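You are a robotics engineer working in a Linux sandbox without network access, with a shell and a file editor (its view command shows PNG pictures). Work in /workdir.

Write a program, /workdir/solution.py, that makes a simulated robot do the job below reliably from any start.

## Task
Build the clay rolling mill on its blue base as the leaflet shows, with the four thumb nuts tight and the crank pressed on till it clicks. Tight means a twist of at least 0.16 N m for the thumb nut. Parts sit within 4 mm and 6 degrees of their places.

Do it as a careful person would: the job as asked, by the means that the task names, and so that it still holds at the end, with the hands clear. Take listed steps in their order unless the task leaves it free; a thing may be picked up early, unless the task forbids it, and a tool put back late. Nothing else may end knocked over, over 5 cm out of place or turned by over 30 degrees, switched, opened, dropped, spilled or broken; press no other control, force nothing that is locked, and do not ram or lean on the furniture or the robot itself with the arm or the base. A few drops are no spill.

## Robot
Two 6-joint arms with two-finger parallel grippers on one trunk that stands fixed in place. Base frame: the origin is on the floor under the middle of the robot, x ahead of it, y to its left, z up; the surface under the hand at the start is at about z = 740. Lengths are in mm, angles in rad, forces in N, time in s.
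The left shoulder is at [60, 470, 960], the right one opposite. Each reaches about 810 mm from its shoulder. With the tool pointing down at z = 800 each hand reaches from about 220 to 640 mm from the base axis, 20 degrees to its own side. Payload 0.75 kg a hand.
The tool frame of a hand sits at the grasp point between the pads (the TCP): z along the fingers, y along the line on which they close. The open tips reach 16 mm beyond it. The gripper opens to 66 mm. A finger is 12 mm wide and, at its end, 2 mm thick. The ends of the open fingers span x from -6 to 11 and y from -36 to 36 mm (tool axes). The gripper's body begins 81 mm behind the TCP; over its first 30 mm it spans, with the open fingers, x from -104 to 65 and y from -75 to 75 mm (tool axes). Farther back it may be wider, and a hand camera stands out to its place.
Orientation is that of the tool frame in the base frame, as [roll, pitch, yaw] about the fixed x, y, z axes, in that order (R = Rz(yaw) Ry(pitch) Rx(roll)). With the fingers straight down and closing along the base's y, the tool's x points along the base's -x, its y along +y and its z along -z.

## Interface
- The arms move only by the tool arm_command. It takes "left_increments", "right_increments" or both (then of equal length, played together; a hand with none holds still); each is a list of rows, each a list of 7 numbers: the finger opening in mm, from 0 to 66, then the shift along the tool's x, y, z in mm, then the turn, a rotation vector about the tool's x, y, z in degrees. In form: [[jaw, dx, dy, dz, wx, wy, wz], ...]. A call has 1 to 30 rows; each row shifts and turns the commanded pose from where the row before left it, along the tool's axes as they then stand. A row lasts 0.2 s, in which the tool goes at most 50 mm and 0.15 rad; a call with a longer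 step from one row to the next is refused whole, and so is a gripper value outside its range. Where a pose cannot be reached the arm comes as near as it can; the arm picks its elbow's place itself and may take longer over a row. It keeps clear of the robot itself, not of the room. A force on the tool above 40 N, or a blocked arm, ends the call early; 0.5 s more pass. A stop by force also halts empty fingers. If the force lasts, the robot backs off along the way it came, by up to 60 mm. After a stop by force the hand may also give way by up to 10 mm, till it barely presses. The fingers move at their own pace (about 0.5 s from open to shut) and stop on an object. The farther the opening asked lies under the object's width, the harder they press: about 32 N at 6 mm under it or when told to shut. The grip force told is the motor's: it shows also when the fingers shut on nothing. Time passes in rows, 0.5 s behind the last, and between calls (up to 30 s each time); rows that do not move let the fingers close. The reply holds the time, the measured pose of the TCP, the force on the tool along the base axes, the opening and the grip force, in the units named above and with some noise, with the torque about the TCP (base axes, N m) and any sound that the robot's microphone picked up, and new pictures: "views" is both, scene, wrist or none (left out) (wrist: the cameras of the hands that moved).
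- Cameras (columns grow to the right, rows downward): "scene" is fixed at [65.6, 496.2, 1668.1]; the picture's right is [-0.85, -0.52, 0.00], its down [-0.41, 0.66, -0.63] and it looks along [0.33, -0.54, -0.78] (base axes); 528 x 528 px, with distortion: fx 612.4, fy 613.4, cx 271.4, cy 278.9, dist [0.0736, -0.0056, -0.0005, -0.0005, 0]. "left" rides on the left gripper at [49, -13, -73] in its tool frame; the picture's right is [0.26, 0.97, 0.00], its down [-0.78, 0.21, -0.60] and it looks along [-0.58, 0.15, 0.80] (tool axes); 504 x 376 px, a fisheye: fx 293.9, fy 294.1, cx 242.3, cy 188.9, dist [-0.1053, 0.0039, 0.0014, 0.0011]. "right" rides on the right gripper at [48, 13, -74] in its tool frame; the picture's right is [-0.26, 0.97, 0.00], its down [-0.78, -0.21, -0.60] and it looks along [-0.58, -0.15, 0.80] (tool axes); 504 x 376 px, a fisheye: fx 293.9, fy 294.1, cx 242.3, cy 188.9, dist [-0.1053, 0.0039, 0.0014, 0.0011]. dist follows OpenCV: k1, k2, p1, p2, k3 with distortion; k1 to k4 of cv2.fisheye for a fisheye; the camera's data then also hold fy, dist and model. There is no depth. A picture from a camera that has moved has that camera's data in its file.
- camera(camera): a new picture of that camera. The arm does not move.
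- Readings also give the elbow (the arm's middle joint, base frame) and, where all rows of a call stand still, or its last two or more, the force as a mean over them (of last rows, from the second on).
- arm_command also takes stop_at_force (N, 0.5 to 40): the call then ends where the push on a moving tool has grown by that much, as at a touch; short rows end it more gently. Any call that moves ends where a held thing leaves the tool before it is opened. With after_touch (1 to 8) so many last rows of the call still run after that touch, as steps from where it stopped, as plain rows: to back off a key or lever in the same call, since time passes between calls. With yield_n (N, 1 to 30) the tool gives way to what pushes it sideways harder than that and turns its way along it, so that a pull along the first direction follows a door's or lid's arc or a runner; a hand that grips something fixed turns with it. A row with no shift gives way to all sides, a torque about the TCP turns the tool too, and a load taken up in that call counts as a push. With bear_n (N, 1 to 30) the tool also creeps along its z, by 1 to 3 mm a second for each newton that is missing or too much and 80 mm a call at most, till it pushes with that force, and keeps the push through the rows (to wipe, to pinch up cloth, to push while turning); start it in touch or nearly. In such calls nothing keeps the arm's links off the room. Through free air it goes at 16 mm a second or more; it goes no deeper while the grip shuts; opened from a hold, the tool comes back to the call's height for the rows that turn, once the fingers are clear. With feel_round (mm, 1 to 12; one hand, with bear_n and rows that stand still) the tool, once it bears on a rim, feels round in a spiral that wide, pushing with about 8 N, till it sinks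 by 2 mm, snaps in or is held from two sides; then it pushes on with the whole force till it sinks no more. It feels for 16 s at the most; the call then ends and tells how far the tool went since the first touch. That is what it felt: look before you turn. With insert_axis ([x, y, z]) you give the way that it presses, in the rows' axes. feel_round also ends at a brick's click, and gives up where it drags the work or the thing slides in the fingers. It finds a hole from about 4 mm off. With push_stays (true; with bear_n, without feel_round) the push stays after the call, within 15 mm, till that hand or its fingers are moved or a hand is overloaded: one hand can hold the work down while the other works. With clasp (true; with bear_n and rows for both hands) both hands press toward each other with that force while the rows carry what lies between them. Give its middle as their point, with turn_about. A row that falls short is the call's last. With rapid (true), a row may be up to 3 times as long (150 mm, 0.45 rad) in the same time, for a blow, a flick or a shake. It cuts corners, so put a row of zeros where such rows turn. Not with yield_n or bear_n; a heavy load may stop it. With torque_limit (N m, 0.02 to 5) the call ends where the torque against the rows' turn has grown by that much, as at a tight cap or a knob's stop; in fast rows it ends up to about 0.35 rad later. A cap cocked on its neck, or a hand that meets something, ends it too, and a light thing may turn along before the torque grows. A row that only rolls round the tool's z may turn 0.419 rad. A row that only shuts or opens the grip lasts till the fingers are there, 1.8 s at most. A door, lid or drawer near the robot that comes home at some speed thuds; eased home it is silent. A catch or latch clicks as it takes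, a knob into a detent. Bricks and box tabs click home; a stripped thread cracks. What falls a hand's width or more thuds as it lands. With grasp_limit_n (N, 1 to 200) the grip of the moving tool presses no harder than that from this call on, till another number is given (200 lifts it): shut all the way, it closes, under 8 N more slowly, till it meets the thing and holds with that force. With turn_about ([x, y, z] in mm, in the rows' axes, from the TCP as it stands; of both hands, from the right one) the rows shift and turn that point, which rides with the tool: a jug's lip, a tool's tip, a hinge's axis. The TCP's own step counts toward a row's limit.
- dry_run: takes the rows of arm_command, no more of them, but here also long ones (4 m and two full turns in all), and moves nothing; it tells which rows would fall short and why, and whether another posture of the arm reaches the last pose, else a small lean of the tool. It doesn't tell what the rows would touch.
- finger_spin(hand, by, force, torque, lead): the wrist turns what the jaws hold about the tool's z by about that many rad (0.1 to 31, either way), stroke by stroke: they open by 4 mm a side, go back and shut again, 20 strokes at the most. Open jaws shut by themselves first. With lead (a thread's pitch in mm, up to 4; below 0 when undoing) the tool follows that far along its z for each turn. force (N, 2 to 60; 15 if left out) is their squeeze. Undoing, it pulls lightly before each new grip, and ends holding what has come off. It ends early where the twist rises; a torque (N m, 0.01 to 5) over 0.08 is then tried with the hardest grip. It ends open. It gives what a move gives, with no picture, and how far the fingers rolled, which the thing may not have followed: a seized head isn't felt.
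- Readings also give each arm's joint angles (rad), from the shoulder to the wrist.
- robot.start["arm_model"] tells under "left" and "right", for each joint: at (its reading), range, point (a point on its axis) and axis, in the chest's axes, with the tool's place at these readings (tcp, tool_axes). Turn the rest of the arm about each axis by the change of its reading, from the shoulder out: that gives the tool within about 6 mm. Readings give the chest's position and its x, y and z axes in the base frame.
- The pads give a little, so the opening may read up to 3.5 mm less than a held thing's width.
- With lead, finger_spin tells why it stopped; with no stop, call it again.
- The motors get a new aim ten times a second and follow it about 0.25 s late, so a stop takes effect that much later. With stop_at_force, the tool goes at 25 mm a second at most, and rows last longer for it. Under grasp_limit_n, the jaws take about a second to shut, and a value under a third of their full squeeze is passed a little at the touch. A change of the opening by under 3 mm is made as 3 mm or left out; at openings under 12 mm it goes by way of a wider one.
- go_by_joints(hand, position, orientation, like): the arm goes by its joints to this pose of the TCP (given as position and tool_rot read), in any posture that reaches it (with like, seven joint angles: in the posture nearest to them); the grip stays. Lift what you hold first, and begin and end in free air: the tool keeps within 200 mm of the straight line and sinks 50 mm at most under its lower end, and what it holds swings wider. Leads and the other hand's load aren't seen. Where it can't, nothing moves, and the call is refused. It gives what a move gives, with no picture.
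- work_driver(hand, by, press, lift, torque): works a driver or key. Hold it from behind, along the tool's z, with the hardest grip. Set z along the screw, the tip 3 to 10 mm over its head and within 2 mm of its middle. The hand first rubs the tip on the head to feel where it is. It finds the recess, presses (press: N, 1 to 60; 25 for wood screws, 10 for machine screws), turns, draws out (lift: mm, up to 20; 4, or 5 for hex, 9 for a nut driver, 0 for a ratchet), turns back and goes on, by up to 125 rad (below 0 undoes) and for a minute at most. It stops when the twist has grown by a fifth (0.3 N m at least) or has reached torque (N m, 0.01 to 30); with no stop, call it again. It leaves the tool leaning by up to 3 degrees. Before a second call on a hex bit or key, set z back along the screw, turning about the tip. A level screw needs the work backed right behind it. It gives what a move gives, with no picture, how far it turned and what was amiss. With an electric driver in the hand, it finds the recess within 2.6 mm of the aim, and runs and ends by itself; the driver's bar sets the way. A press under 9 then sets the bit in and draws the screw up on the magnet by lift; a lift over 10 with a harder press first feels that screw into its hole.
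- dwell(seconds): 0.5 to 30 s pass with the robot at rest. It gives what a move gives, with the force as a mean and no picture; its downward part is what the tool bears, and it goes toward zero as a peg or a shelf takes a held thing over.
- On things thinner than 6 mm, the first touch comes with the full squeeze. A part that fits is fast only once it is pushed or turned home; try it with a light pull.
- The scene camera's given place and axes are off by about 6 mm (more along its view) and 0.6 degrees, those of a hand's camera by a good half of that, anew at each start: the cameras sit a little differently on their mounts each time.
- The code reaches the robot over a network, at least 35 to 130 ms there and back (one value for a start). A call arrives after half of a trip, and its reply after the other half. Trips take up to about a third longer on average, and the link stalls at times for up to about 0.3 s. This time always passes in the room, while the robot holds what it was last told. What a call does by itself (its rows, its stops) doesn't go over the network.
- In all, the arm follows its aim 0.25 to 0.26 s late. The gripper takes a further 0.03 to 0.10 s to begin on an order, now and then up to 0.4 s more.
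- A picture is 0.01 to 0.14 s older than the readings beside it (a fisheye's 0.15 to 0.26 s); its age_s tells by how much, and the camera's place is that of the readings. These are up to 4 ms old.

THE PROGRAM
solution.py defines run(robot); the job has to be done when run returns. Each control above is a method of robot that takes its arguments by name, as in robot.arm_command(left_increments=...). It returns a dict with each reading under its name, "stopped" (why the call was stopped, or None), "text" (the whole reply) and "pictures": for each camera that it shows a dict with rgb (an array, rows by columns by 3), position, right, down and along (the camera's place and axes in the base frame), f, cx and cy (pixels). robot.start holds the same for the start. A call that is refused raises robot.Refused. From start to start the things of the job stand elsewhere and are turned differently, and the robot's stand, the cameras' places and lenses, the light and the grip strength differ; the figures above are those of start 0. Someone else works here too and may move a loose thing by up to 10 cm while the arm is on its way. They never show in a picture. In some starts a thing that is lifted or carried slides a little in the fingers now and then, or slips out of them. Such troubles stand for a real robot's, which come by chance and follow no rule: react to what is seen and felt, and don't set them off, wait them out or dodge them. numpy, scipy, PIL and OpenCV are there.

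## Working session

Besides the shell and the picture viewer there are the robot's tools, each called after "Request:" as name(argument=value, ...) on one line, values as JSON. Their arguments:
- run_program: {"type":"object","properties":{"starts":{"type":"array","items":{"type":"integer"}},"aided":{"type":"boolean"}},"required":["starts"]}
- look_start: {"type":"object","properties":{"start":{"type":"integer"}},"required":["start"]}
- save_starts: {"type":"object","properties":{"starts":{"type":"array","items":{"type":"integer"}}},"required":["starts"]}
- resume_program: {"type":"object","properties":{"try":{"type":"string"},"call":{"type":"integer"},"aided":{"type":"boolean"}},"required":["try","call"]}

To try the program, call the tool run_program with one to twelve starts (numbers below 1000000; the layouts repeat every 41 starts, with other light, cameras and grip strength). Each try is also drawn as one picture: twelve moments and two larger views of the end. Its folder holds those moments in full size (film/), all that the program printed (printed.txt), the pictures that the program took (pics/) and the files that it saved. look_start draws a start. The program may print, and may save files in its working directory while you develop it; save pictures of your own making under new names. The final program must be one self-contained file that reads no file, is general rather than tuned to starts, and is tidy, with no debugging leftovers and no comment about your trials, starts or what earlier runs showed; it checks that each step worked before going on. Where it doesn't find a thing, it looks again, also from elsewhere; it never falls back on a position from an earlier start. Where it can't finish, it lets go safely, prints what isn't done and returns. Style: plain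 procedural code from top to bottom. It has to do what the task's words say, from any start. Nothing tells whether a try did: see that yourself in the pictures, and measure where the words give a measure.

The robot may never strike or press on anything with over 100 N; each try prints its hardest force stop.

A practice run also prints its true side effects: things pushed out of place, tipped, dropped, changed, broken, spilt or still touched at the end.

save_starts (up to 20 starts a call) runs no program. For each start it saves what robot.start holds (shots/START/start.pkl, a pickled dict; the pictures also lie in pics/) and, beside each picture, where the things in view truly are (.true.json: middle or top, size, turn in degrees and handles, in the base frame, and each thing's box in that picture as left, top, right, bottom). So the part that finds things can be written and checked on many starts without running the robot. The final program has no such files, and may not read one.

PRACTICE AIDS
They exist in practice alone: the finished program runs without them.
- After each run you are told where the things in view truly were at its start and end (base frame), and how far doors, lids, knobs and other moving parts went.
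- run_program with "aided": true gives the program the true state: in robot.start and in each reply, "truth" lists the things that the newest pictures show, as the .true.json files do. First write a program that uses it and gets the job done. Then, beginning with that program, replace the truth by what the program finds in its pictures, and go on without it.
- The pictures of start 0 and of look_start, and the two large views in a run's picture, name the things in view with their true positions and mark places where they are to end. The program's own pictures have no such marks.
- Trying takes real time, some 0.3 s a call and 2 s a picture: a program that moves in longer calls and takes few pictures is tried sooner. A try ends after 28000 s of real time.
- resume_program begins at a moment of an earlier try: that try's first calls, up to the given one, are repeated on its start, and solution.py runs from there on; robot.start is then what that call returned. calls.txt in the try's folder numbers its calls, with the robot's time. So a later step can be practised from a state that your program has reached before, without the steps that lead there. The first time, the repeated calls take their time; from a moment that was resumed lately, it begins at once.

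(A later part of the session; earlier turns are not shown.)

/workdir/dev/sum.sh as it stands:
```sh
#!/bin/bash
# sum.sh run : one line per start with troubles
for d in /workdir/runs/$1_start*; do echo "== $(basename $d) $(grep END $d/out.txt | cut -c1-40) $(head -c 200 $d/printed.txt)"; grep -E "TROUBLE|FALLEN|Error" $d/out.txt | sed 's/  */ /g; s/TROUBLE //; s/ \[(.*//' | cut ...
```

Request:
run_program(starts=[15,18,19,24,25,26,27,28,29,30,31,32], aided=true)

```text
start 15: the program ran to its end; ended at 911 s after 584 calls; force stops 1, the hardest at 40 N; side effects: none; picture: runs/042_start15/film.png
truly, at the start (base frame, mm): bearing block middle [506.0, 388.0, 755.0], turned -143.0 degrees; bearing block middle [376.0, -176.0, 755.0], turned -92.0 degrees; spacer block middle [440.0, 238.0, 758.0], turned 106.0 degrees; spacer block middle [426.0, -305.0, 758.0], turned -92.0 degrees; cap block middle [676.0, 123.0, 755.0], turned 4.0 degrees; cap block middle [369.0, -42.0, 755.0], turned 118.0 degrees; idle roller middle [540.0, 239.0, 762.0], turned -172.0 degrees; drive roller middle [610.0, 238.0, 762.0], turned -173.0 degrees; feed board middle [653.0, -210.0, 775.0], turned -107.0 degrees; feed board middle [616.0, -372.0, 775.0], turned 65.0 degrees; thumb nut middle [374.0, 28.0, 749.0], turned 82.0 degrees; thumb nut middle [533.0, -283.0, 749.0], turned 163.0 degrees; thumb nut middle [482.0, -132.0, 749.0], turned -52.0 degrees; thumb nut middle [450.0, -196.0, 749.0], turned 55.0 degrees; hand crank middle [435.0, -407.0, 751.0], turned -9.0 degrees; roller rest middle [574.0, 243.0, 746.0], turned -83.0 degrees
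truly, at the end (base frame, mm): bearing block middle [407.0, 13.0, 771.0], turned -99.0 degrees; bearing block middle [387.0, -117.0, 771.0], turned -99.0 degrees; spacer block middle [407.0, 14.0, 804.0], turned 82.0 degrees; spacer block middle [387.0, -117.0, 804.0], turned -99.0 degrees; cap block middle [407.0, 13.0, 838.0], turned 82.0 degrees; cap block middle [386.0, -117.0, 838.0], turned 81.0 degrees; idle roller middle [397.0, -52.0, 785.0], turned -8.0 degrees; drive roller middle [395.0, -61.0, 822.0], turned -9.0 degrees; feed board middle [441.0, -58.0, 782.0], turned -99.0 degrees; feed board middle [351.0, -45.0, 782.0], turned 81.0 degrees; thumb nut middle [359.0, 137.0, 749.0], turned 75.0 degrees; thumb nut middle [533.0, -283.0, 749.0], turned 163.0 degrees; thumb nut middle [433.0, 10.0, 866.0], turned 144.0 degrees; hand crank middle [435.0, -407.0, 751.0], turned -9.0 degrees; square window wall middle [395.0, -602.0, 778.0], turned 0.0 degrees; door wall middle [395.0, -644.0, 778.0], turned 0.0 degrees
Stopped, as no hand reaches the place of the thumb nut. Not fitted: thumb nut, thumb nut, thumb nut, thumb nut, crank

start 18: the program ran to its end; ended at 533 s after 316 calls; force stops 0; side effects: none; picture: runs/042_start18/film.png
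truly, at the start (base frame, mm): bearing block middle [327.0, 110.0, 755.0], turned 44.0 degrees; bearing block middle [352.0, -156.0, 755.0], turned -88.0 degrees; spacer block middle [362.0, 263.0, 758.0], turned -36.0 degrees; spacer block middle [393.0, -227.0, 758.0], turned -16.0 degrees; cap block middle [427.0, 409.0, 755.0], turned -111.0 degrees; cap block middle [589.0, -341.0, 755.0], turned -35.0 degrees; idle roller middle [514.0, 267.0, 762.0], turned -161.0 degrees; drive roller middle [584.0, 280.0, 762.0], turned -162.0 degrees; feed board middle [592.0, -126.0, 775.0], turned 28.0 degrees; feed board middle [529.0, -229.0, 775.0], turned 2.0 degrees; thumb nut middle [468.0, -76.0, 749.0], turned -31.0 degrees; thumb nut middle [473.0, -136.0, 749.0], turned 134.0 degrees; thumb nut middle [299.0, -61.0, 749.0], turned -38.0 degrees; thumb nut middle [629.0, 29.0, 749.0], turned 80.0 degrees; hand crank middle [432.0, -323.0, 751.0], turned 21.0 degrees; rolling mill base middle [470.0, 50.0, 803.0], turned -90.0 degrees
truly, at the end (base frame, mm): bearing block middle [335.0, 102.0, 771.0], turned 88.0 degrees; bearing block middle [331.0, -32.0, 771.0], turned -92.0 degrees; spacer block middle [362.0, 263.0, 758.0], turned -36.0 degrees; spacer block middle [393.0, -227.0, 758.0], turned -16.0 degrees; cap block middle [427.0, 409.0, 755.0], turned -111.0 degrees; cap block middle [589.0, -341.0, 755.0], turned -35.0 degrees; idle roller middle [333.0, 33.0, 785.0], turned -2.0 degrees; drive roller middle [581.0, 279.0, 762.0], turned -163.0 degrees; feed board middle [376.0, 34.0, 788.0], turned 88.0 degrees; feed board middle [529.0, -229.0, 775.0], turned 2.0 degrees; thumb nut middle [468.0, -76.0, 749.0], turned -31.0 degrees; thumb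 nut middle [473.0, -136.0, 749.0], turned 134.0 degrees; thumb nut middle [424.0, 198.0, 749.0], turned -35.0 degrees; thumb nut middle [629.0, 29.0, 749.0], turned 80.0 degrees; hand crank middle [432.0, -323.0, 751.0], turned 21.0 degrees; square window wall middle [345.0, -552.0, 778.0], turned 0.0 degrees
Stopped, as no hand gets hold of the feed board. Not fitted: feed board, feed board, spacer, spacer, drive roller, cap, cap, thumb nut, thumb nut, thumb nut, thumb nut, crank

start 19: the program ran to its end; ended at 1741 s after 1118 calls; force stops 1, the hardest at 40 N; side effects: none; picture: runs/042_start19/film.png
truly, at the start (base frame, mm): bearing block middle [605.0, 147.0, 755.0], turned 6.0 degrees; bearing block middle [327.0, -82.0, 755.0], turned 128.0 degrees; spacer block middle [374.0, 220.0, 758.0], turned 116.0 degrees; spacer block middle [318.0, -232.0, 758.0], turned 106.0 degrees; cap block middle [333.0, 315.0, 755.0], turned -46.0 degrees; cap block middle [429.0, -238.0, 755.0], turned 91.0 degrees; idle roller middle [467.0, 286.0, 762.0], turned -169.0 degrees; drive roller middle [537.0, 289.0, 762.0], turned -170.0 degrees; feed board middle [581.0, -127.0, 775.0], turned 65.0 degrees; feed board middle [674.0, -267.0, 775.0], turned 106.0 degrees; thumb nut middle [511.0, 437.0, 749.0], turned -151.0 degrees; thumb nut middle [353.0, 70.0, 749.0], turned -124.0 degrees; thumb nut middle [311.0, 8.0, 749.0], turned -71.0 degrees; thumb nut middle [329.0, -329.0, 749.0], turned -164.0 degrees; hand crank middle [519.0, -354.0, 751.0], turned 6.0 degrees; rolling mill base middle [470.0, 50.0, 803.0], turned -90.0 degrees
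truly, at the end (base frame, mm): bearing block middle [370.0, 86.0, 771.0], turned 68.0 degrees; bearing block middle [321.0, -36.0, 771.0], turned 67.0 degrees; spacer block middle [370.0, 86.0, 804.0], turned 67.0 degrees; spacer block middle [321.0, -36.0, 804.0], turned 68.0 degrees; cap block middle [371.0, 86.0, 838.0], turned -111.0 degrees; cap block middle [321.0, -37.0, 838.0], turned 68.0 degrees; idle roller middle [345.0, 24.0, 785.0], turned -22.0 degrees; drive roller middle [342.0, 16.0, 822.0], turned 158.0 degrees; feed board middle [387.0, 8.0, 782.0], turned 68.0 degrees; feed board middle [304.0, 41.0, 782.0], turned 68.0 degrees; thumb nut middle [395.0, 76.0, 862.0], turned 130.0 degrees; thumb nut middle [345.0, 96.0, 866.0], turned -66.0 degrees; thumb nut middle [346.0, -47.0, 865.0], turned 149.0 degrees; thumb nut middle [296.0, -27.0, 865.0], turned 151.0 degrees; hand crank middle [300.0, -74.0, 800.0], turned 158.0 degrees; square window wall middle [345.0, -552.0, 778.0], turned 0.0 degrees

start 24: the program ran to its end; ended at 2363 s after 1541 calls; force stops 34, the hardest at 48 N; side effects: none; picture: runs/042_start24/film.png
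truly, at the start (base frame, mm): bearing block middle [592.0, 426.0, 755.0], turned -8.0 degrees; bearing block middle [340.0, -19.0, 755.0], turned -122.0 degrees; spacer block middle [340.0, 402.0, 758.0], turned 166.0 degrees; spacer block middle [368.0, -303.0, 758.0], turned -48.0 degrees; cap block middle [479.0, 487.0, 755.0], turned -62.0 degrees; cap block middle [361.0, -74.0, 755.0], turned -91.0 degrees; idle roller middle [446.0, 363.0, 762.0], turned 177.0 degrees; drive roller middle [515.0, 349.0, 762.0], turned 176.0 degrees; feed board middle [495.0, -12.0, 775.0], turned 25.0 degrees; feed board middle [468.0, -141.0, 775.0], turned 6.0 degrees; thumb nut middle [301.0, 506.0, 749.0], turned -153.0 degrees; thumb nut middle [315.0, 300.0, 749.0], turned -142.0 degrees; thumb nut middle [607.0, 197.0, 749.0], turned 22.0 degrees; thumb nut middle [599.0, 61.0, 749.0], turned -104.0 degrees; hand crank middle [458.0, -267.0, 751.0], turned 0.0 degrees; roller rest middle [480.0, 361.0, 746.0], turned -93.0 degrees
truly, at the end (base frame, mm): bearing block middle [346.0, 58.0, 771.0], turned -86.0 degrees; bearing block middle [354.0, -73.0, 771.0], turned 94.0 degrees; spacer block middle [346.0, 59.0, 804.0], turned 94.0 degrees; spacer block middle [354.0, -73.0, 804.0], turned -86.0 degrees; cap block middle [346.0, 58.0, 838.0], turned -86.0 degrees; cap block middle [354.0, -73.0, 838.0], turned 94.0 degrees; idle roller middle [350.0, -8.0, 785.0], turned -177.0 degrees; drive roller middle [350.0, -17.0, 822.0], turned -177.0 degrees; feed board middle [395.0, -4.0, 782.0], turned 94.0 degrees; feed board middle [305.0, -10.0, 782.0], turned 94.0 degrees; thumb nut middle [372.0, 60.0, 862.0], turned 129.0 degrees; thumb nut middle [319.0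, 56.0, 862.0], turned 40.0 degrees; thumb nut middle [381.0, -72.0, 866.0], turned 118.0 degrees; thumb nut middle [327.0, -75.0, 866.0], turned -12.0 degrees; hand crank middle [354.0, -116.0, 800.0], turned -176.0 degrees; square window wall middle [345.0, -452.0, 778.0], turned 0.0 degrees

start 25: the program ran to its end; ended at 1363 s after 883 calls; force stops 2, the hardest at 40 N; side effects: sr nut1 on the floor; sr nut3 on the floor; picture: runs/042_start25/film.png
truly, at the start (base frame, mm): bearing block middle [301.0, 153.0, 755.0], turned 165.0 degrees; bearing block middle [377.0, -160.0, 755.0], turned -60.0 degrees; spacer block middle [439.0, 387.0, 758.0], turned -60.0 degrees; spacer block middle [456.0, -201.0, 758.0], turned -4.0 degrees; cap block middle [305.0, 325.0, 755.0], turned -91.0 degrees; cap block middle [429.0, -71.0, 755.0], turned -82.0 degrees; idle roller middle [460.0, 254.0, 762.0], turned -171.0 degrees; drive roller middle [531.0, 255.0, 762.0], turned -172.0 degrees; feed board middle [555.0, -181.0, 775.0], turned -85.0 degrees; feed board middle [529.0, -315.0, 775.0], turned -159.0 degrees; thumb nut middle [382.0, 319.0, 749.0], turned -148.0 degrees; thumb nut middle [291.0, 70.0, 749.0], turned -32.0 degrees; thumb nut middle [354.0, 61.0, 749.0], turned -151.0 degrees; thumb nut middle [557.0, -92.0, 749.0], turned 110.0 degrees; hand crank middle [389.0, -324.0, 751.0], turned -26.0 degrees; rolling mill base middle [470.0, 50.0, 803.0], turned -90.0 degrees
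truly, at the end (base frame, mm): bearing block middle [358.0, 20.0, 771.0], turned -97.0 degrees; bearing block middle [340.0, -111.0, 771.0], turned -98.0 degrees; spacer block middle [358.0, 19.0, 804.0], turned -98.0 degrees; spacer block middle [340.0, -111.0, 804.0], turned -98.0 degrees; cap block middle [358.0, 19.0, 838.0], turned -96.0 degrees; cap block middle [340.0, -111.0, 838.0], turned 82.0 degrees; idle roller middle [349.0, -46.0, 785.0], turned -7.0 degrees; drive roller middle [348.0, -57.0, 822.0], turned -8.0 degrees; feed board middle [393.0, -52.0, 782.0], turned -98.0 degrees; feed board middle [304.0, -40.0, 782.0], turned -98.0 degrees; thumb nut middle [384.0, 16.0, 866.0], turned 31.0 degrees; thumb nut middle [387.0, -237.0, 749.0], turned -131.0 degrees; thumb nut middle [370.0, 92.0, 9.0], turned 171.0 degrees; hand crank middle [389.0, -324.0, 751.0], turned -26.0 degrees; rolling mill base middle [349.0, -46.0, 803.0], turned -98.0 degrees; roller rest middle [484.0, 263.0, 746.0], turned -83.0 degrees
Stopped, as the left arm is held up. Not fitted: thumb nut, thumb nut, thumb nut, thumb nut, crank
The hands are not clear, as the left arm is held up.

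start 26: the program ran to its end; ended at 1282 s after 841 calls; force stops 0; side effects: none; picture: runs/042_start26/film.png
truly, at the start (base frame, mm): bearing block middle [437.0, 279.0, 755.0], turned -67.0 degrees; bearing block middle [390.0, -61.0, 755.0], turned 101.0 degrees; spacer block middle [361.0, 90.0, 758.0], turned 43.0 degrees; spacer block middle [518.0, -143.0, 758.0], turned 79.0 degrees; cap block middle [461.0, 386.0, 755.0], turned 143.0 degrees; cap block middle [381.0, -169.0, 755.0], turned -39.0 degrees; idle roller middle [566.0, 270.0, 762.0], turned -164.0 degrees; drive roller middle [636.0, 279.0, 762.0], turned -165.0 degrees; feed board middle [635.0, -138.0, 775.0], turned -20.0 degrees; feed board middle [598.0, -346.0, 775.0], turned 119.0 degrees; thumb nut middle [383.0, 195.0, 749.0], turned 82.0 degrees; thumb nut middle [452.0, 185.0, 749.0], turned 41.0 degrees; thumb nut middle [369.0, 19.0, 749.0], turned -8.0 degrees; thumb nut middle [608.0, -219.0, 749.0], turned -141.0 degrees; hand crank middle [383.0, -273.0, 751.0], turned -15.0 degrees; rolling mill base middle [520.0, 50.0, 803.0], turned -90.0 degrees
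truly, at the end (base frame, mm): bearing block middle [382.0, 87.0, 771.0], turned -90.0 degrees; bearing block middle [384.0, -44.0, 771.0], turned -89.0 degrees; spacer block middle [381.0, 88.0, 804.0], turned 91.0 degrees; spacer block middle [383.0, -44.0, 804.0], turned 91.0 degrees; cap block middle [381.0, 88.0, 838.0], turned 91.0 degrees; cap block middle [383.0, -45.0, 838.0], turned -91.0 degrees; idle roller middle [383.0, 21.0, 785.0], turned -179.0 degrees; drive roller middle [382.0, 13.0, 823.0], turned -179.0 degrees; feed board middle [427.0, 22.0, 782.0], turned 91.0 degrees; feed board middle [337.0, 20.0, 782.0], turned -89.0 degrees; thumb nut middle [408.0, 88.0, 867.0], turned -4.0 degrees; thumb nut middle [354.0, 87.0, 865.0], turned -81.0 degrees; thumb nut middle [410.0, -44.0, 867.0], turned 179.0 degrees; thumb nut middle [356.0, -45.0, 862.0], turned -164.0 degrees; hand crank middle [379.0, -86.0, 800.0], turned -179.0 degrees; square window wall middle [395.0, -552.0, 778.0], turned 0.0 degrees

start 27: the program ran to its end; ended at 1698 s after 1101 calls; force stops 1, the hardest at 40 N; side effects: none; picture: runs/042_start27/film.png
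truly, at the start (base frame, mm): bearing block middle [608.0, 236.0, 755.0], turned -163.0 degrees; bearing block middle [314.0, -240.0, 755.0], turned -102.0 degrees; spacer block middle [372.0, -101.0, 758.0], turned 76.0 degrees; spacer block middle [622.0, -288.0, 758.0], turned -10.0 degrees; cap block middle [341.0, 244.0, 755.0], turned 32.0 degrees; cap block middle [527.0, -287.0, 755.0], turned -96.0 degrees; idle roller middle [438.0, 309.0, 762.0], turned 172.0 degrees; drive roller middle [506.0, 289.0, 762.0], turned 171.0 degrees; feed board middle [541.0, -113.0, 775.0], turned 91.0 degrees; feed board middle [446.0, -220.0, 775.0], turned -7.0 degrees; thumb nut middle [327.0, 345.0, 749.0], turned 129.0 degrees; thumb nut middle [606.0, -62.0, 749.0], turned -102.0 degrees; thumb nut middle [331.0, -25.0, 749.0], turned 94.0 degrees; thumb nut middle [454.0, -78.0, 749.0], turned 1.0 degrees; hand crank middle [426.0, -319.0, 751.0], turned 23.0 degrees; rolling mill base middle [470.0, 50.0, 803.0], turned -90.0 degrees
truly, at the end (base frame, mm): bearing block middle [334.0, 115.0, 771.0], turned -107.0 degrees; bearing block middle [297.0, -12.0, 771.0], turned -106.0 degrees; spacer block middle [335.0, 115.0, 804.0], turned 73.0 degrees; spacer block middle [297.0, -13.0, 804.0], turned -106.0 degrees; cap block middle [335.0, 115.0, 838.0], turned 73.0 degrees; cap block middle [298.0, -12.0, 838.0], turned -107.0 degrees; drive roller middle [314.0, 43.0, 822.0], turned 164.0 degrees; feed board middle [273.0, 63.0, 782.0], turned 73.0 degrees; feed board middle [360.0, 38.0, 782.0], turned -106.0 degrees; thumb nut middle [361.0, 107.0, 862.0], turned -138.0 degrees; thumb nut middle [272.0, -5.0, 862.0], turned -148.0 degrees; thumb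 nut middle [309.0, 122.0, 862.0], turned -173.0 degrees; thumb nut middle [324.0, -20.0, 866.0], turned -46.0 degrees; hand crank middle [283.0, -51.0, 800.0], turned 164.0 degrees; square window wall middle [345.0, -552.0, 778.0], turned 0.0 degrees; door wall middle [345.0, -594.0, 778.0], turned 0.0 degrees

start 28: the program ran to its end; ended at 1325 s after 941 calls; force stops 1, the hardest at 40 N; side effects: none; picture: runs/042_start28/film.png
truly, at the start (base frame, mm): bearing block middle [471.0, 419.0, 755.0], turned 97.0 degrees; bearing block middle [516.0, -251.0, 755.0], turned 66.0 degrees; spacer block middle [383.0, -15.0, 758.0], turned 121.0 degrees; spacer block middle [557.0, -425.0, 758.0], turned -76.0 degrees; cap block middle [453.0, 287.0, 755.0], turned -105.0 degrees; cap block middle [410.0, -146.0, 755.0], turned -92.0 degrees; idle roller middle [568.0, 209.0, 762.0], turned -169.0 degrees; drive roller middle [639.0, 212.0, 762.0], turned -170.0 degrees; feed board middle [561.0, -155.0, 775.0], turned -92.0 degrees; feed board middle [640.0, -324.0, 775.0], turned 69.0 degrees; thumb nut middle [438.0, 174.0, 749.0], turned 20.0 degrees; thumb nut middle [497.0, -133.0, 749.0], turned 47.0 degrees; thumb nut middle [365.0, -365.0, 749.0], turned 89.0 degrees; thumb nut middle [369.0, 82.0, 749.0], turned 38.0 degrees; hand crank middle [446.0, -367.0, 751.0], turned -28.0 degrees; rolling mill base middle [520.0, 0.0, 803.0], turned -90.0 degrees
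truly, at the end (base frame, mm): bearing block middle [388.0, 90.0, 771.0], turned 88.0 degrees; bearing block middle [383.0, -41.0, 771.0], turned 87.0 degrees; spacer block middle [389.0, 91.0, 804.0], turned 88.0 degrees; spacer block middle [384.0, -42.0, 804.0], turned -94.0 degrees; cap block middle [389.0, 91.0, 838.0], turned -92.0 degrees; cap block middle [384.0, -42.0, 838.0], turned -94.0 degrees; idle roller middle [386.0, 26.0, 785.0], turned 178.0 degrees; drive roller middle [386.0, 16.0, 822.0], turned 177.0 degrees; feed board middle [431.0, 22.0, 782.0], turned -92.0 degrees; feed board middle [341.0, 26.0, 782.0], turned 88.0 degrees; thumb nut middle [362.0, 91.0, 866.0], turned -144.0 degrees; thumb nut middle [410.0, -43.0, 862.0], turned 42.0 degrees; thumb nut middle [356.0, -41.0, 862.0], turned 63.0 degrees; thumb nut middle [416.0, 89.0, 867.0], turned -49.0 degrees; hand crank middle [400.0, -84.0, 837.0], turned -2.0 degrees; square window wall middle [395.0, -602.0, 778.0], turned 0.0 degrees
truly, parts that move: brown mailer right inner wall turns from 90 (shut) to 0 (open) degrees: 0 at the start, 0 to 0 on the way, 0 at the end

start 29: the program ran to its end; ended at 1418 s after 1009 calls; force stops 1, the hardest at 40 N; side effects: none; picture: runs/042_start29/film.png
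truly, at the start (base frame, mm): bearing block middle [321.0, 140.0, 755.0], turned 118.0 degrees; bearing block middle [299.0, -254.0, 755.0], turned 26.0 degrees; spacer block middle [361.0, 237.0, 758.0], turned -107.0 degrees; spacer block middle [512.0, -355.0, 758.0], turned -74.0 degrees; cap block middle [408.0, 353.0, 755.0], turned 85.0 degrees; cap block middle [345.0, -156.0, 755.0], turned -173.0 degrees; idle roller middle [525.0, 267.0, 762.0], turned 172.0 degrees; drive roller middle [593.0, 247.0, 762.0], turned 171.0 degrees; feed board middle [419.0, -124.0, 775.0], turned 89.0 degrees; feed board middle [506.0, -187.0, 775.0], turned -67.0 degrees; thumb nut middle [466.0, 423.0, 749.0], turned -31.0 degrees; thumb nut middle [292.0, 10.0, 749.0], turned -171.0 degrees; thumb nut middle [366.0, -255.0, 749.0], turned -151.0 degrees; hand crank middle [403.0, -349.0, 751.0], turned -1.0 degrees; rolling mill base middle [470.0, 50.0, 803.0], turned -90.0 degrees; roller rest middle [559.0, 262.0, 746.0], turned -99.0 degrees
truly, at the end (base frame, mm): bearing block middle [347.0, 68.0, 771.0], turned -90.0 degrees; bearing block middle [350.0, -64.0, 771.0], turned -89.0 degrees; spacer block middle [347.0, 68.0, 804.0], turned -90.0 degrees; spacer block middle [349.0, -64.0, 804.0], turned -89.0 degrees; cap block middle [347.0, 69.0, 838.0], turned 91.0 degrees; cap block middle [348.0, -64.0, 838.0], turned -89.0 degrees; idle roller middle [348.0, 3.0, 785.0], turned -179.0 degrees; drive roller middle [348.0, -7.0, 822.0], turned -179.0 degrees; feed board middle [393.0, 3.0, 782.0], turned 91.0 degrees; feed board middle [303.0, 1.0, 782.0], turned -89.0 degrees; thumb nut middle [376.0, -64.0, 867.0], turned -15.0 degrees; thumb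 nut middle [374.0, 68.0, 866.0], turned 82.0 degrees; thumb nut middle [320.0, 67.0, 862.0], turned -148.0 degrees; thumb nut middle [322.0, -65.0, 862.0], turned 162.0 degrees; hand crank middle [344.0, -106.0, 800.0], turned -179.0 degrees; square window wall middle [345.0, -552.0, 778.0], turned 0.0 degrees

start 30: the program ran to its end; ended at 1594 s after 1012 calls; force stops 1, the hardest at 40 N; side effects: none; picture: runs/042_start30/film.png
truly, at the start (base frame, mm): bearing block middle [310.0, 155.0, 755.0], turned 8.0 degrees; bearing block middle [431.0, -387.0, 755.0], turned -90.0 degrees; spacer block middle [427.0, 303.0, 758.0], turned 170.0 degrees; spacer block middle [330.0, -481.0, 758.0], turned -7.0 degrees; cap block middle [384.0, 69.0, 755.0], turned 36.0 degrees; cap block middle [402.0, -255.0, 755.0], turned -154.0 degrees; idle roller middle [470.0, 116.0, 762.0], turned -176.0 degrees; drive roller middle [540.0, 110.0, 762.0], turned -177.0 degrees; feed board middle [515.0, -507.0, 775.0], turned -30.0 degrees; feed board middle [491.0, -283.0, 775.0], turned -91.0 degrees; thumb nut middle [318.0, 72.0, 749.0], turned -160.0 degrees; thumb nut middle [315.0, -84.0, 749.0], turned -163.0 degrees; thumb nut middle [596.0, 59.0, 749.0], turned -110.0 degrees; thumb nut middle [595.0, -94.0, 749.0], turned 143.0 degrees; hand crank middle [403.0, -462.0, 751.0], turned 6.0 degrees; roller rest middle [504.0, 118.0, 746.0], turned -87.0 degrees
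truly, at the end (base frame, mm): bearing block middle [324.0, 47.0, 771.0], turned 92.0 degrees; bearing block middle [328.0, -84.0, 771.0], turned -88.0 degrees; spacer block middle [323.0, 48.0, 804.0], turned -88.0 degrees; spacer block middle [327.0, -85.0, 804.0], turned -88.0 degrees; cap block middle [324.0, 47.0, 838.0], turned 91.0 degrees; cap block middle [327.0, -84.0, 838.0], turned 91.0 degrees; idle roller middle [326.0, -18.0, 785.0], turned -178.0 degrees; drive roller middle [325.0, -28.0, 822.0], turned -179.0 degrees; feed board middle [281.0, -20.0, 782.0], turned 92.0 degrees; feed board middle [370.0, -17.0, 782.0], turned 92.0 degrees; thumb nut middle [350.0, 48.0, 862.0], turned 121.0 degrees; thumb nut middle [300.0, -86.0, 862.0], turned -175.0 degrees; thumb nut middle [296.0, 46.0, 867.0], turned 4.0 degrees; thumb nut middle [354.0, -84.0, 862.0], turned 162.0 degrees; hand crank middle [325.0, -127.0, 800.0], turned -179.0 degrees; painted chiminea middle [450.0, 430.0, 753.0], turned -90.0 degrees

start 31: the program ran to its end; ended at 1445 s after 1001 calls; force stops 0; side effects: none; picture: runs/042_start31/film.png
truly, at the start (base frame, mm): bearing block middle [384.0, 98.0, 755.0], turned -157.0 degrees; bearing block middle [395.0, -317.0, 755.0], turned -174.0 degrees; spacer block middle [344.0, 192.0, 758.0], turned 123.0 degrees; spacer block middle [314.0, -334.0, 758.0], turned 56.0 degrees; cap block middle [380.0, 288.0, 755.0], turned 64.0 degrees; cap block middle [338.0, -167.0, 755.0], turned 164.0 degrees; idle roller middle [452.0, 150.0, 762.0], turned -175.0 degrees; drive roller middle [523.0, 145.0, 762.0], turned -176.0 degrees; feed board middle [455.0, -202.0, 775.0], turned 20.0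 degrees; feed board middle [508.0, -299.0, 775.0], turned 5.0 degrees; thumb nut middle [315.0, 11.0, 749.0], turned -128.0 degrees; thumb nut middle [603.0, 108.0, 749.0], turned -156.0 degrees; thumb nut middle [290.0, -263.0, 749.0], turned 149.0 degrees; thumb nut middle [539.0, -388.0, 749.0], turned -166.0 degrees; hand crank middle [432.0, -423.0, 751.0], turned 36.0 degrees; rolling mill base middle [470.0, -50.0, 803.0], turned -90.0 degrees
truly, at the end (base frame, mm): bearing block middle [334.0, 24.0, 771.0], turned -91.0 degrees; bearing block middle [331.0, -107.0, 771.0], turned 88.0 degrees; spacer block middle [335.0, 25.0, 804.0], turned 89.0 degrees; spacer block middle [331.0, -107.0, 804.0], turned 88.0 degrees; cap block middle [335.0, 24.0, 838.0], turned 87.0 degrees; cap block middle [331.0, -107.0, 838.0], turned 89.0 degrees; idle roller middle [333.0, -42.0, 785.0], turned -1.0 degrees; drive roller middle [332.0, -50.0, 822.0], turned 178.0 degrees; feed board middle [378.0, -43.0, 782.0], turned 89.0 degrees; feed board middle [288.0, -41.0, 782.0], turned 89.0 degrees; thumb nut middle [361.0, 23.0, 862.0], turned -178.0 degrees; thumb nut middle [307.0, 25.0, 862.0], turned -148.0 degrees; thumb nut middle [359.0, -108.0, 866.0], turned -124.0 degrees; thumb nut middle [305.0, -107.0, 862.0], turned -126.0 degrees; hand crank middle [327.0, -150.0, 800.0], turned 178.0 degrees; painted chiminea middle [450.0, 480.0, 753.0], turned -90.0 degrees

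start 32: the program ran to its end; ended at 1259 s after 787 calls; force stops 4, the hardest at 40 N; side effects: none; picture: runs/042_start32/film.png
truly, at the start (base frame, mm): bearing block middle [372.0, 311.0, 755.0], turned -65.0 degrees; bearing block middle [590.0, -173.0, 755.0], turned 154.0 degrees; spacer block middle [310.0, 80.0, 758.0], turned 83.0 degrees; spacer block middle [362.0, -296.0, 758.0], turned -103.0 degrees; cap block middle [351.0, 184.0, 755.0], turned -88.0 degrees; cap block middle [317.0, -182.0, 755.0], turned -98.0 degrees; idle roller middle [485.0, 153.0, 762.0], turned -180.0 degrees; drive roller middle [555.0, 142.0, 762.0], turned 179.0 degrees; feed board middle [521.0, -483.0, 775.0], turned 79.0 degrees; feed board middle [572.0, -271.0, 775.0], turned -178.0 degrees; thumb nut middle [489.0, -336.0, 749.0], turned 110.0 degrees; thumb nut middle [607.0, -64.0, 749.0], turned -70.0 degrees; thumb nut middle [424.0, 89.0, 749.0], turned 5.0 degrees; thumb nut middle [588.0, -375.0, 749.0], turned -54.0 degrees; hand crank middle [388.0, -492.0, 751.0], turned 17.0 degrees; rolling mill base middle [470.0, -100.0, 803.0], turned -90.0 degrees
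truly, at the end (base frame, mm): bearing block middle [395.0, -8.0, 771.0], turned 75.0 degrees; bearing block middle [363.0, -136.0, 771.0], turned 76.0 degrees; spacer block middle [395.0, -9.0, 804.0], turned 75.0 degrees; spacer block middle [362.0, -136.0, 804.0], turned -105.0 degrees; cap block middle [395.0, -8.0, 838.0], turned -104.0 degrees; cap block middle [362.0, -136.0, 838.0], turned -105.0 degrees; idle roller middle [378.0, -73.0, 785.0], turned -14.0 degrees; drive roller middle [376.0, -83.0, 822.0], turned 166.0 degrees; feed board middle [334.0, -61.0, 782.0], turned 75.0 degrees; feed board middle [421.0, -84.0, 782.0], turned -104.0 degrees; thumb nut middle [489.0, -336.0, 749.0], turned 110.0 degrees; thumb nut middle [421.0, -242.0, 749.0], turned -165.0 degrees; thumb nut middle [420.0, -15.0, 867.0], turned 48.0 degrees; thumb nut middle [588.0, -375.0, 749.0], turned -54.0 degrees; hand crank middle [388.0, -492.0, 751.0], turned 17.0 degrees; painted chiminea middle [450.0, 431.0, 753.0], turned -90.0 degrees
Stopped, as no hand reaches the place of the thumb nut. Not fitted: thumb nut, thumb nut, thumb nut, thumb nut, crank
```

```bash
cd /workdir && dev/sum.sh 042 90 6; grep -n "tighten\|SEATED thumb" runs/042_start26/out.txt | head -20
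```

```text
== 042_start15 [ 584] END clock 911 real 832 Stopped, as no hand reaches the place of the thumb nut. Not fitted: thumb nut, thumb nut, thumb nut, thumb nut, crank
[ 557] the thumb nut does not sit in its place;[ 564] FALLEN thumb nut [ 456. -250. 749.] None;[ 576] the thumb nut cannot be fitted as it is held;[ 583] no hand reaches the place of the thumb nut;[ 583] no hand reaches the place of the thumb nut;[ 583] no hand reaches the place of the thumb nut;
== 042_start18 [ 316] END clock 533 real 646 Stopped, as no hand gets hold of the feed board. Not fitted: feed board, feed board, spacer, spacer, drive roller, cap, cap, thumb nut, thumb nut, thumb nut, thumb nut, crank
[ 315] the feed board does not sit in its place;[ 315] no hand gets hold of the feed board;[ 315] no hand gets hold of the feed board;[ 315] no hand gets hold of the feed board;[ 315] no hand gets hold of the feed board;[ 315] no hand gets hold of the feed board;
== 042_start19 [1118] END clock 1741 real 1756 
[ 564] the base is not where it was;[ 720] the thumb nut slipped out of the fingers;[ 728] FALLEN thumb nut [ 512. -149. 755.] thumb nut#169@[ 516. -151. 757.]up[ 0. -0. -1.];[ 818] the thumb nut does not sit in its place;[ 875] the thumb nut slipped out of the fingers;[ 883] FALLEN thumb nut [ 345. -260. 749.] thumb nut#194@[ 351. -267. 746.]up[-0.8 0.1 0.6;
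== 042_start24 [1541] END clock 2363 real 2512 
[ 606] the thumb nut does not sit in its place;[ 619] the base is not where it was;[ 727] the thumb nut does not go in;[ 819] the thumb nut does not go in;[ 930] the thumb nut does not go in;[1037] the thumb nut does not go in;
== 042_start25 [ 883] END clock 1363 real 1396 Stopped, as the left arm is held up. Not fitted: thumb nut, thumb nut, thumb nut, thumb nut, crank
The hands are not clear, as the left arm is held up.
[ 471] the cap slipped out of the fingers;[ 479] FALLEN cap [303. 333. 755.] cap#161@[304. 333. 740.]up[ 0. -0. 1.]v2.4;[ 547] the cap does not sit in its place;[ 585] the thumb nut slipped out of the fingers;[ 593] FALLEN thumb nut [383. 318. 749.] thumb nut#183@[383. 318. 740.]up[ 0. -0. 1.]v0.0;[ 644] the thumb nut does not sit in its place;
== 042_start26 [ 841] END clock 1282 real 1225 
[ 41] the thumb nut is not where it was;[ 50] FALLEN thumb nut [328. 84. 755.] thumb nut#241@[322. 80. 740.]up[-0. 0. 1.]v0.0;
== 042_start27 [1101] END clock 1698 real 1511 
[ 372] the spacer slipped out of the fingers;[ 381] FALLEN spacer [354. -94. 755.] spacer#158@[349. -88. 750.]up[0.2 0.1 1. ]v0.0;[ 567] the thumb nut slipped out of the fingers;[ 575] FALLEN thumb nut [319. 330. 755.] thumb nut#183@[323. 339. 754.]up[-1. 0. -0.]v0.0;[ 887] the thumb nut does not sit in its place;[ 976] the thumb nut does not sit in its place;
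== 042_start28 [ 941] END clock 1325 real 1237 
[ 809] the thumb nut does not sit in its place;
== 042_start29 [1009] END clock 1418 real 1372 

== 042_start30 [1012] END clock 1594 real 1431 
[ 599] the thumb nut slipped out of the fingers;[ 607] FALLEN thumb nut [564. 120. 755.] thumb nut#190@[563. 116. 740.]up[0. 0. 1.]v0.0;[ 613] FALLEN thumb nut [709. 158. 755.] None;[ 613] no hand gets hold of the thumb nut;[ 619] FALLEN thumb nut [563. 116. 750.] thumb nut#231@[563. 116. 743.]up[-0. 0. 1.]v0.0;[ 645] the thumb nut slipped out of the fingers;
== 042_start31 [1001] END clock 1445 real 1322 
[ 367] the spacer slipped out of the fingers;[ 375] FALLEN spacer [ 320. -323. 759.] spacer#166@[ 320. -323. 740.]up[-0. 0. 1.]v0.0;[ 516] FALLEN thumb nut [ 308. -171. 749.] thumb nut#187@[ 308. -171. 740.]up[-0. 0. 1.]v0;[ 903] the thumb nut does not sit in its place;
== 042_start32 [ 787] END clock 1259 real 1156 Stopped, as no hand reaches the place of the thumb nut. Not fitted: thumb nut, thumb nut, thumb nut, thumb nut, crank
[ 58] the thumb nut slipped out of the fingers;[ 66] FALLEN thumb nut [588. -62. 749.] thumb nut#160@[595. -57. 746.]up[-0.8 -0.1 0.6]v0.;[ 92] FALLEN thumb nut [ 420. -239. 749.] thumb nut#184@[ 419. -239. 740.]up[0. 0. 1.]v0.0;[ 377] the feed board is not where it was;[ 383] FALLEN feed board [ 522. -480. 775.] feed board#214@[ 499. -434. 740.]up[-0. -0. 1.;[ 389] FALLEN feed board [ 500. -434. 775.] None;
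339:[ 536]       CHECKPOINT tighten clock 841 real 796
340:[ 536]       tighten left seat:thumb nut[ 27.   66.2 113. ] 7.0
362:[ 561]   SEATED thumb nut seen True [ 0.1  0.3  3.2 -0.2  0.1 -0. ]
379:[ 578]       CHECKPOINT tighten clock 907 real 864
380:[ 578]       tighten left seat:thumb nut[-27.   66.2 113. ] 7.0
414:[ 621]   SEATED thumb nut seen True [-0.   0.   4.   0.3 -0.4 -0. ]
431:[ 645]       CHECKPOINT tighten clock 1001 real 946
432:[ 645]       tighten right seat:thumb nut[ 27.  -66.2 113. ] 7.0
482:[ 701]   SEATED thumb nut seen True [ 0.9  0.4  2.  -0.1  0.3  0. ]
517:[ 740]       CHECKPOINT tighten clock 1123 real 1069
518:[ 740]       tighten right seat:thumb nut[-27.  -66.2 113. ] 7.0
566:[ 802]   SEATED thumb nut seen True [ 0.3  0.1  0.2 -0.5  0.2 45. ]
```

```bash
cd /workdir && sed -n 333,415p runs/042_start26/out.txt | cut -c1-170 | sed 's/  */ /g'
```

```text
[ 517] fit_part left seat:thumb nut[ 27. 66.2 113. ]
[ 519] look l gap24.9 bas111:0.7/0.9/s1.6 dri131:0.9/1.0/s1.7 fee185:0.5/0.9/s2.1 spa119:0.7/1.0/s2.5 cap120:0.6/1.0/s4.3 cap160:1.0/1.0/s1.6 thu140:0.9/1.0/s0.9 HE
[ 525] settle [-0.3 0.3 0.6] [ 0.2 -0. -0.4] F [-1.2 1.2 2.8]
[ 526] look l gap24.9 bas111:0.8/1.0/s2.0 dri131:0.9/0.9/s1.5 fee185:0.5/1.0/s1.9 spa119:0.8/1.0/s0.9 cap120:0.5/1.0/s3.2 cap160:1.0/1.0/s1.0 thu140:0.9/0.9/s0.9 HE
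[ 534] settle [0.1 0.1 1.7] [ 0.2 0.4 -0.2] F [ 4.9 -3.6 -6.5]
[ 536] feed [404.5 88.4 882.2] miss [0.6 0.4 0.4] [ 0.3 0.2 -0.2] F [ 1.8 -4.8 8.3]
[ 536] CHECKPOINT tighten clock 841 real 796
[ 536] tighten left seat:thumb nut[ 27. 66.2 113. ] 7.0
[ 537] roll True 159.9 tz 0.04
[ 538] grip l 37 gap 36.9 force 0.0
[ 539] roll True -159.7 tz 0.03
[ 540] look l gap36.9 dri131:0.9/1.0/s0.9 fee174:0.9/1.0/s2.3 fee185:0.6/1.0/s2.0 spa119:0.7/1.0/s1.5 cap120:0.9/1.0/s2.2 bea121:0.6/0.9/s1.8 thu140:0.9/0.9/s2.6
[ 542] settle [ 0.5 -0.3 -1.2] [-0. -0.3 -0. ] F [-14.1 16.4 -0.6]
[ 543] grip l 0 gap 24.3 force 33.1
[ 544] roll True 159.8 tz 0.06
[ 545] grip l 37 gap 37.2 force 0.0
[ 546] roll True -159.4 tz -0.04
[ 547] look l gap37.2 dri131:0.9/1.0/s1.1 fee174:0.9/1.0/s1.8 fee185:0.5/1.0/s1.8 spa119:0.7/1.0/s1.4 cap120:0.9/0.8/s2.1 bea121:0.7/0.9/s1.6 thu140:1.0/1.0/s2.0
[ 548] settle [ 0.2 -0.4 1.7] [ 0. -0.5 -0.3] F [ 6.7 -8.8 4.1]
[ 549] grip l 0 gap 23.1 force 33.1
[ 550] roll False 149.1 tz -0.15
[ 551] roll True 150.5 tz 0.17
[ 552] roll True 153.1 tz 0.21
[ 553] roll True 156.1 tz 0.24
[ 554] roll True 159.1 tz 0.27
[ 555] roll True 162.2 tz 0.31
[ 556] grip l 37 gap 36.9 force 0.1
[ 558] look l gap36.9 bas111:0.9/1.0/s2.1 dri131:0.8/0.9/s1.4 fee174:0.4/1.0/s2.9 spa119:0.8/1.0/s3.5 spa133:0.5/1.0/s1.6 cap120:0.9/1.0/s3.5 bea121:0.8/1.0/s1.0 ca
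[ 561] look l gap66.0 bas111:0.6/1.0/s2.7 dri131:0.8/1.0/s2.3 cap120:0.8/0.7/s2.1 thu140:1.0/1.0/s2.3
[ 561] SEATED thumb nut seen True [ 0.1 0.3 3.2 -0.2 0.1 -0. ]
[ 561] CHECKPOINT fill_seat clock 883 real 845
[ 561] fill_seat seat:thumb nut[-27. 66.2 113. ]
[ 561] take thumb nut#134@[449. 183. 740.] way(left c0.3 lean0 at[ 0. 0. 20.5] jaw39)
[ 563] look l gap39.0 bas111:0.9/1.0/s1.4 thu134:0.9/0.9/s0.9 spa119:1.0/1.0/s2.3 bea121:1.0/1.0/s0.5
[ 565] look l gap39.0 bas111:1.0/1.0/s0.7 thu134:0.9/1.0/s1.4 bea121:1.0/1.0/s0.8
[ 566] settle [-0.1 0.8 2.1] [-0.1 -0.2 0.5] F [ 7.6 -7.1 -7.1]
[ 568] settle [ 0. -0.2 0.1] [-0.2 0.1 -0.1] F [ 5.1 -2.1 4.7]
[ 569] grip l 0 gap 24.3 force 33.3
[ 571] look l gap24.3 bas111:0.8/1.0/s0.8 bea121:1.0/1.0/s1.3 thu134:1.0/1.0/s0.7 HELD [ 0.2 0. 19.8]
[ 571] CHECKPOINT fit_part clock 896 real 854
[ 571] fit_part left seat:thumb nut[-27. 66.2 113. ]
[ 573] look l gap24.3 bas111:0.8/1.0/s1.8 spa119:0.9/1.0/s2.9 cap120:0.5/1.0/s2.8 bea121:0.8/0.9/s1.0 thu134:0.9/1.0/s0.9 HELD [ 0.6 -0. 19.4]
[ 575] settle [0. 0.7 1.5] [-0.3 0.1 0. ] F [ 8.5 -12.4 -4.2]
[ 576] look l gap24.3 bas111:0.9/1.0/s1.8 dri131:0.9/0.9/s0.9 fee185:0.9/1.0/s0.5 spa119:0.9/1.0/s2.5 cap120:0.6/1.0/s2.6 bea121:0.8/0.9/s1.0 thu134:0.9/1.0/s0.7 HE
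[ 577] settle [-0. 0.4 0. ] [-0.2 -0. -0. ] F [ 7.3 -10.6 -3. ]
[ 578] feed [351.1 87.5 881.7] miss [ 0.4 -0.1 0.7] [-0.2 -0.2 0.1] F [ 1.8 -2.7 9.4]
[ 578] CHECKPOINT tighten clock 907 real 864
[ 578] tighten left seat:thumb nut[-27. 66.2 113. ] 7.0
[ 579] roll True 159.9 tz 0.05
[ 580] grip l 37 gap 37.2 force 0.0
[ 581] roll True -159.7 tz 0.01
[ 582] look l gap37.2 dri131:0.8/0.9/s1.9 fee174:0.7/0.9/s2.8 fee185:0.7/1.0/s1.8 spa119:0.6/1.0/s1.5 cap120:1.0/1.0/s2.2 thu134:0.9/1.0/s1.9 thu140:0.9/1.0/s4.5
[ 585] settle [ 1.2 -0.1 1.1] [ 1.2 0. -0. ] F [-11.4 15.9 -0.8]
[ 586] grip l 0 gap 22.8 force 32.8
[ 587] roll True 159.9 tz 0.0
[ 588] grip l 37 gap 36.6 force 0.2
[ 589] roll True -159.8 tz 0.05
[ 590] look l gap36.6 dri131:0.8/1.0/s1.8 fee174:0.9/1.0/s2.9 fee185:0.9/1.0/s1.5 spa119:0.5/1.0/s1.5 cap120:1.0/1.0/s1.9 thu134:0.9/0.9/s1.0 thu140:1.0/1.0/s1.8
[ 593] settle [-0.4 0.8 -0.7] [ 1.4 0.3 -0.1] F [-1.1 1.1 3.5]
[ 594] grip l 0 gap 24.9 force 32.8
[ 595] roll True 159.7 tz 0.05
[ 596] grip l 37 gap 37.2 force 0.0
[ 597] roll True -159.8 tz -0.03
[ 598] look l gap37.2 dri131:0.8/1.0/s1.4 fee174:0.9/1.0/s2.4 fee185:0.8/1.0/s1.5 spa119:0.7/1.0/s1.5 cap120:1.0/1.0/s3.3 thu134:0.9/0.8/s1.5 thu140:1.0/1.0/s1.5
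[ 601] settle [-0.6 0.5 -1.2] [ 1.3 0.4 -0. ] F [ 10.6 -12.9 -2.1]
[ 602] grip l 0 gap 24.3 force 32.7
[ 603] roll True 159.9 tz 0.05
[ 604] grip l 37 gap 37.2 force 0.0
[ 605] roll True -159.9 tz -0.01
[ 606] look l gap37.2 dri131:0.8/1.0/s2.0 fee174:0.7/1.0/s3.1 fee185:0.6/0.9/s1.4 spa119:0.7/1.0/s1.6 cap120:0.9/1.0/s2.7 thu134:0.9/0.9/s1.4 thu140:0.9/1.0/s1.4
[ 609] settle [ 0.3 -0.3 2.8] [ 0.8 0. -0.3] F [-6.1 6.7 1.2]
[ 610] grip l 0 gap 23.4 force 32.9
[ 611] roll False -108.7 tz -0.22
[ 612] roll True -108.4 tz 0.23
[ 613] roll True -105.4 tz 0.2
[ 614] roll True -102.3 tz 0.29
[ 615] roll True -99.6 tz 0.26
[ 616] roll True -96.8 tz 0.32
[ 617] grip l 37 gap 37.2 force 0.0
[ 619] look l gap37.2 dri131:1.0/1.0/s1.6 fee185:0.6/1.0/s2.2 spa119:0.7/0.8/s1.4 cap120:0.9/0.9/s3.1 thu134:0.8/0.9/s1.5
[ 621] look l gap66.0 bas111:0.6/1.0/s0.7 cap120:0.9/0.8/s2.5 thu134:0.9/1.0/s2.9 thu140:0.9/1.0/s1.6
[ 621] SEATED thumb nut seen True [-0. 0. 4. 0.3 -0.4 -0. ]
[ 621] CHECKPOINT fill_seat clock 968 real 927
```

```bash
cd /workdir && n=$(grep -n " tighten left" runs/041_start17/out.txt | head -1 | cut -d: -f1); sed -n "$n,+45p" runs/041_start17/out.txt | cut -c1-150 | sed 's/  */ /g'
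```

```text
[ 491] tighten left seat:thumb nut[ 27. 66.2 113. ] 7.0
[ 492] roll True 160.0 tz 0.08
[ 493] grip l 37 gap 37.4 force 0.0
[ 494] roll True -159.7 tz 0.0
[ 495] look l gap37.4 dri75:0.8/0.9/s1.0 fee73:1.0/1.0/s1.0 fee102:1.0/1.0/s1.2 spa62:0.7/0.9/s2.7 cap91:1.0/0.8/s3.4 thu77:1.0/0.9/s2.3
[ 498] settle [-0.8 0.5 -1.7] [ 0.4 0.3 -0.3] F [ 5.2 -6.6 -5. ]
[ 499] grip l 0 gap 25.0 force 32.8
[ 500] roll True 159.8 tz 0.04
[ 501] grip l 37 gap 37.0 force 0.1
[ 502] roll True -159.4 tz 0.05
[ 503] look l gap37.0 dri75:0.9/0.9/s1.1 fee73:1.0/1.0/s1.9 fee102:1.0/1.0/s1.2 spa62:0.7/1.0/s2.3 cap91:1.0/0.9/s3.2 thu77:1.0/0.9/s1.9
[ 506] settle [ 0.7 -0.8 2.9] [-0.6 -0.4 -0.3] F [-0.6 0.3 -6.2]
[ 507] grip l 0 gap 24.5 force 32.7
[ 508] roll True 159.9 tz 0.01
[ 509] grip l 37 gap 37.2 force 0.0
[ 510] roll True -159.5 tz -0.03
[ 511] look l gap37.2 dri75:0.9/0.9/s0.9 fee73:0.9/1.0/s1.4 fee102:1.0/1.0/s1.1 spa62:0.7/1.0/s2.1 cap91:0.9/0.9/s2.8 thu77:0.9/0.9/s2.1
[ 512] settle [ 0.3 0.5 -0.8] [-0.1 -0.2 -0.2] F [ 12.1 -18.3 -1.7]
[ 513] grip l 0 gap 24.8 force 33.4
[ 514] roll True 160.4 tz 0.04
[ 515] grip l 37 gap 36.8 force 0.1
[ 516] roll True -159.7 tz -0.01
[ 517] look l gap36.8 dri75:0.8/0.8/s1.3 fee73:1.0/1.0/s0.8 fee102:1.0/1.0/s0.7 spa62:0.6/1.0/s1.6 bea64:0.6/0.8/s0.8 cap91:1.0/0.9/s2.5 thu77
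[ 520] settle [-1. 0.6 -0.6] [-0.2 -0.3 -0.2] F [-2.4 3.5 -9.2]
[ 521] grip l 0 gap 24.7 force 33.7
[ 522] roll True 159.7 tz 0.03
[ 523] grip l 37 gap 37.3 force 0.0
[ 524] roll True -159.6 tz -0.01
[ 525] look l gap37.3 dri75:0.9/0.9/s1.2 fee73:1.0/1.0/s1.7 fee102:1.0/1.0/s1.0 spa62:0.7/1.0/s1.3 bea64:0.6/0.7/s0.9 cap91:1.0/0.9/s1.8 thu77
[ 527] settle [ 0.4 -0.5 -0. ] [-0.4 -0.3 -0.1] F [ 2.6 -4.5 6. ]
[ 528] grip l 0 gap 24.6 force 32.8
[ 529] roll True 160.3 tz 0.13
[ 530] grip l 37 gap 37.4 force 0.2
[ 531] roll True -159.5 tz -0.02
[ 532] look l gap37.4 dri75:0.8/0.9/s1.4 fee73:0.9/1.0/s1.3 fee102:1.0/1.0/s0.9 spa62:0.7/1.0/s1.1 bea64:0.7/0.7/s0.8 cap91:1.0/0.9/s1.8 thu77
[ 533] settle [ 0.2 -0.3 1.7] [ 0.1 0.1 -0.5] F [ 0.4 1.2 -9.1]
[ 534] grip l 0 gap 25.0 force 32.5
[ 535] roll True 160.1 tz 0.02
[ 536] grip l 37 gap 37.0 force 0.1
[ 537] roll True -159.6 tz -0.05
[ 538] look l gap37.0 dri75:0.9/0.9/s1.2 fee73:1.0/1.0/s1.9 fee102:1.0/1.0/s0.9 spa62:0.7/1.0/s1.0 bea64:0.6/0.7/s0.8 cap91:1.0/0.9/s1.7 thu77
[ 540] settle [-0.2 0.5 -1.7] [ 0.2 -0. 0.2] F [-1.3 1.3 3.5]
[ 541] grip l 0 gap 24.4 force 33.2
[ 542] roll False -103.0 tz -0.1
[ 543] roll True -102.1 tz 0.2
[ 544] roll True -98.9 tz 0.3
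```

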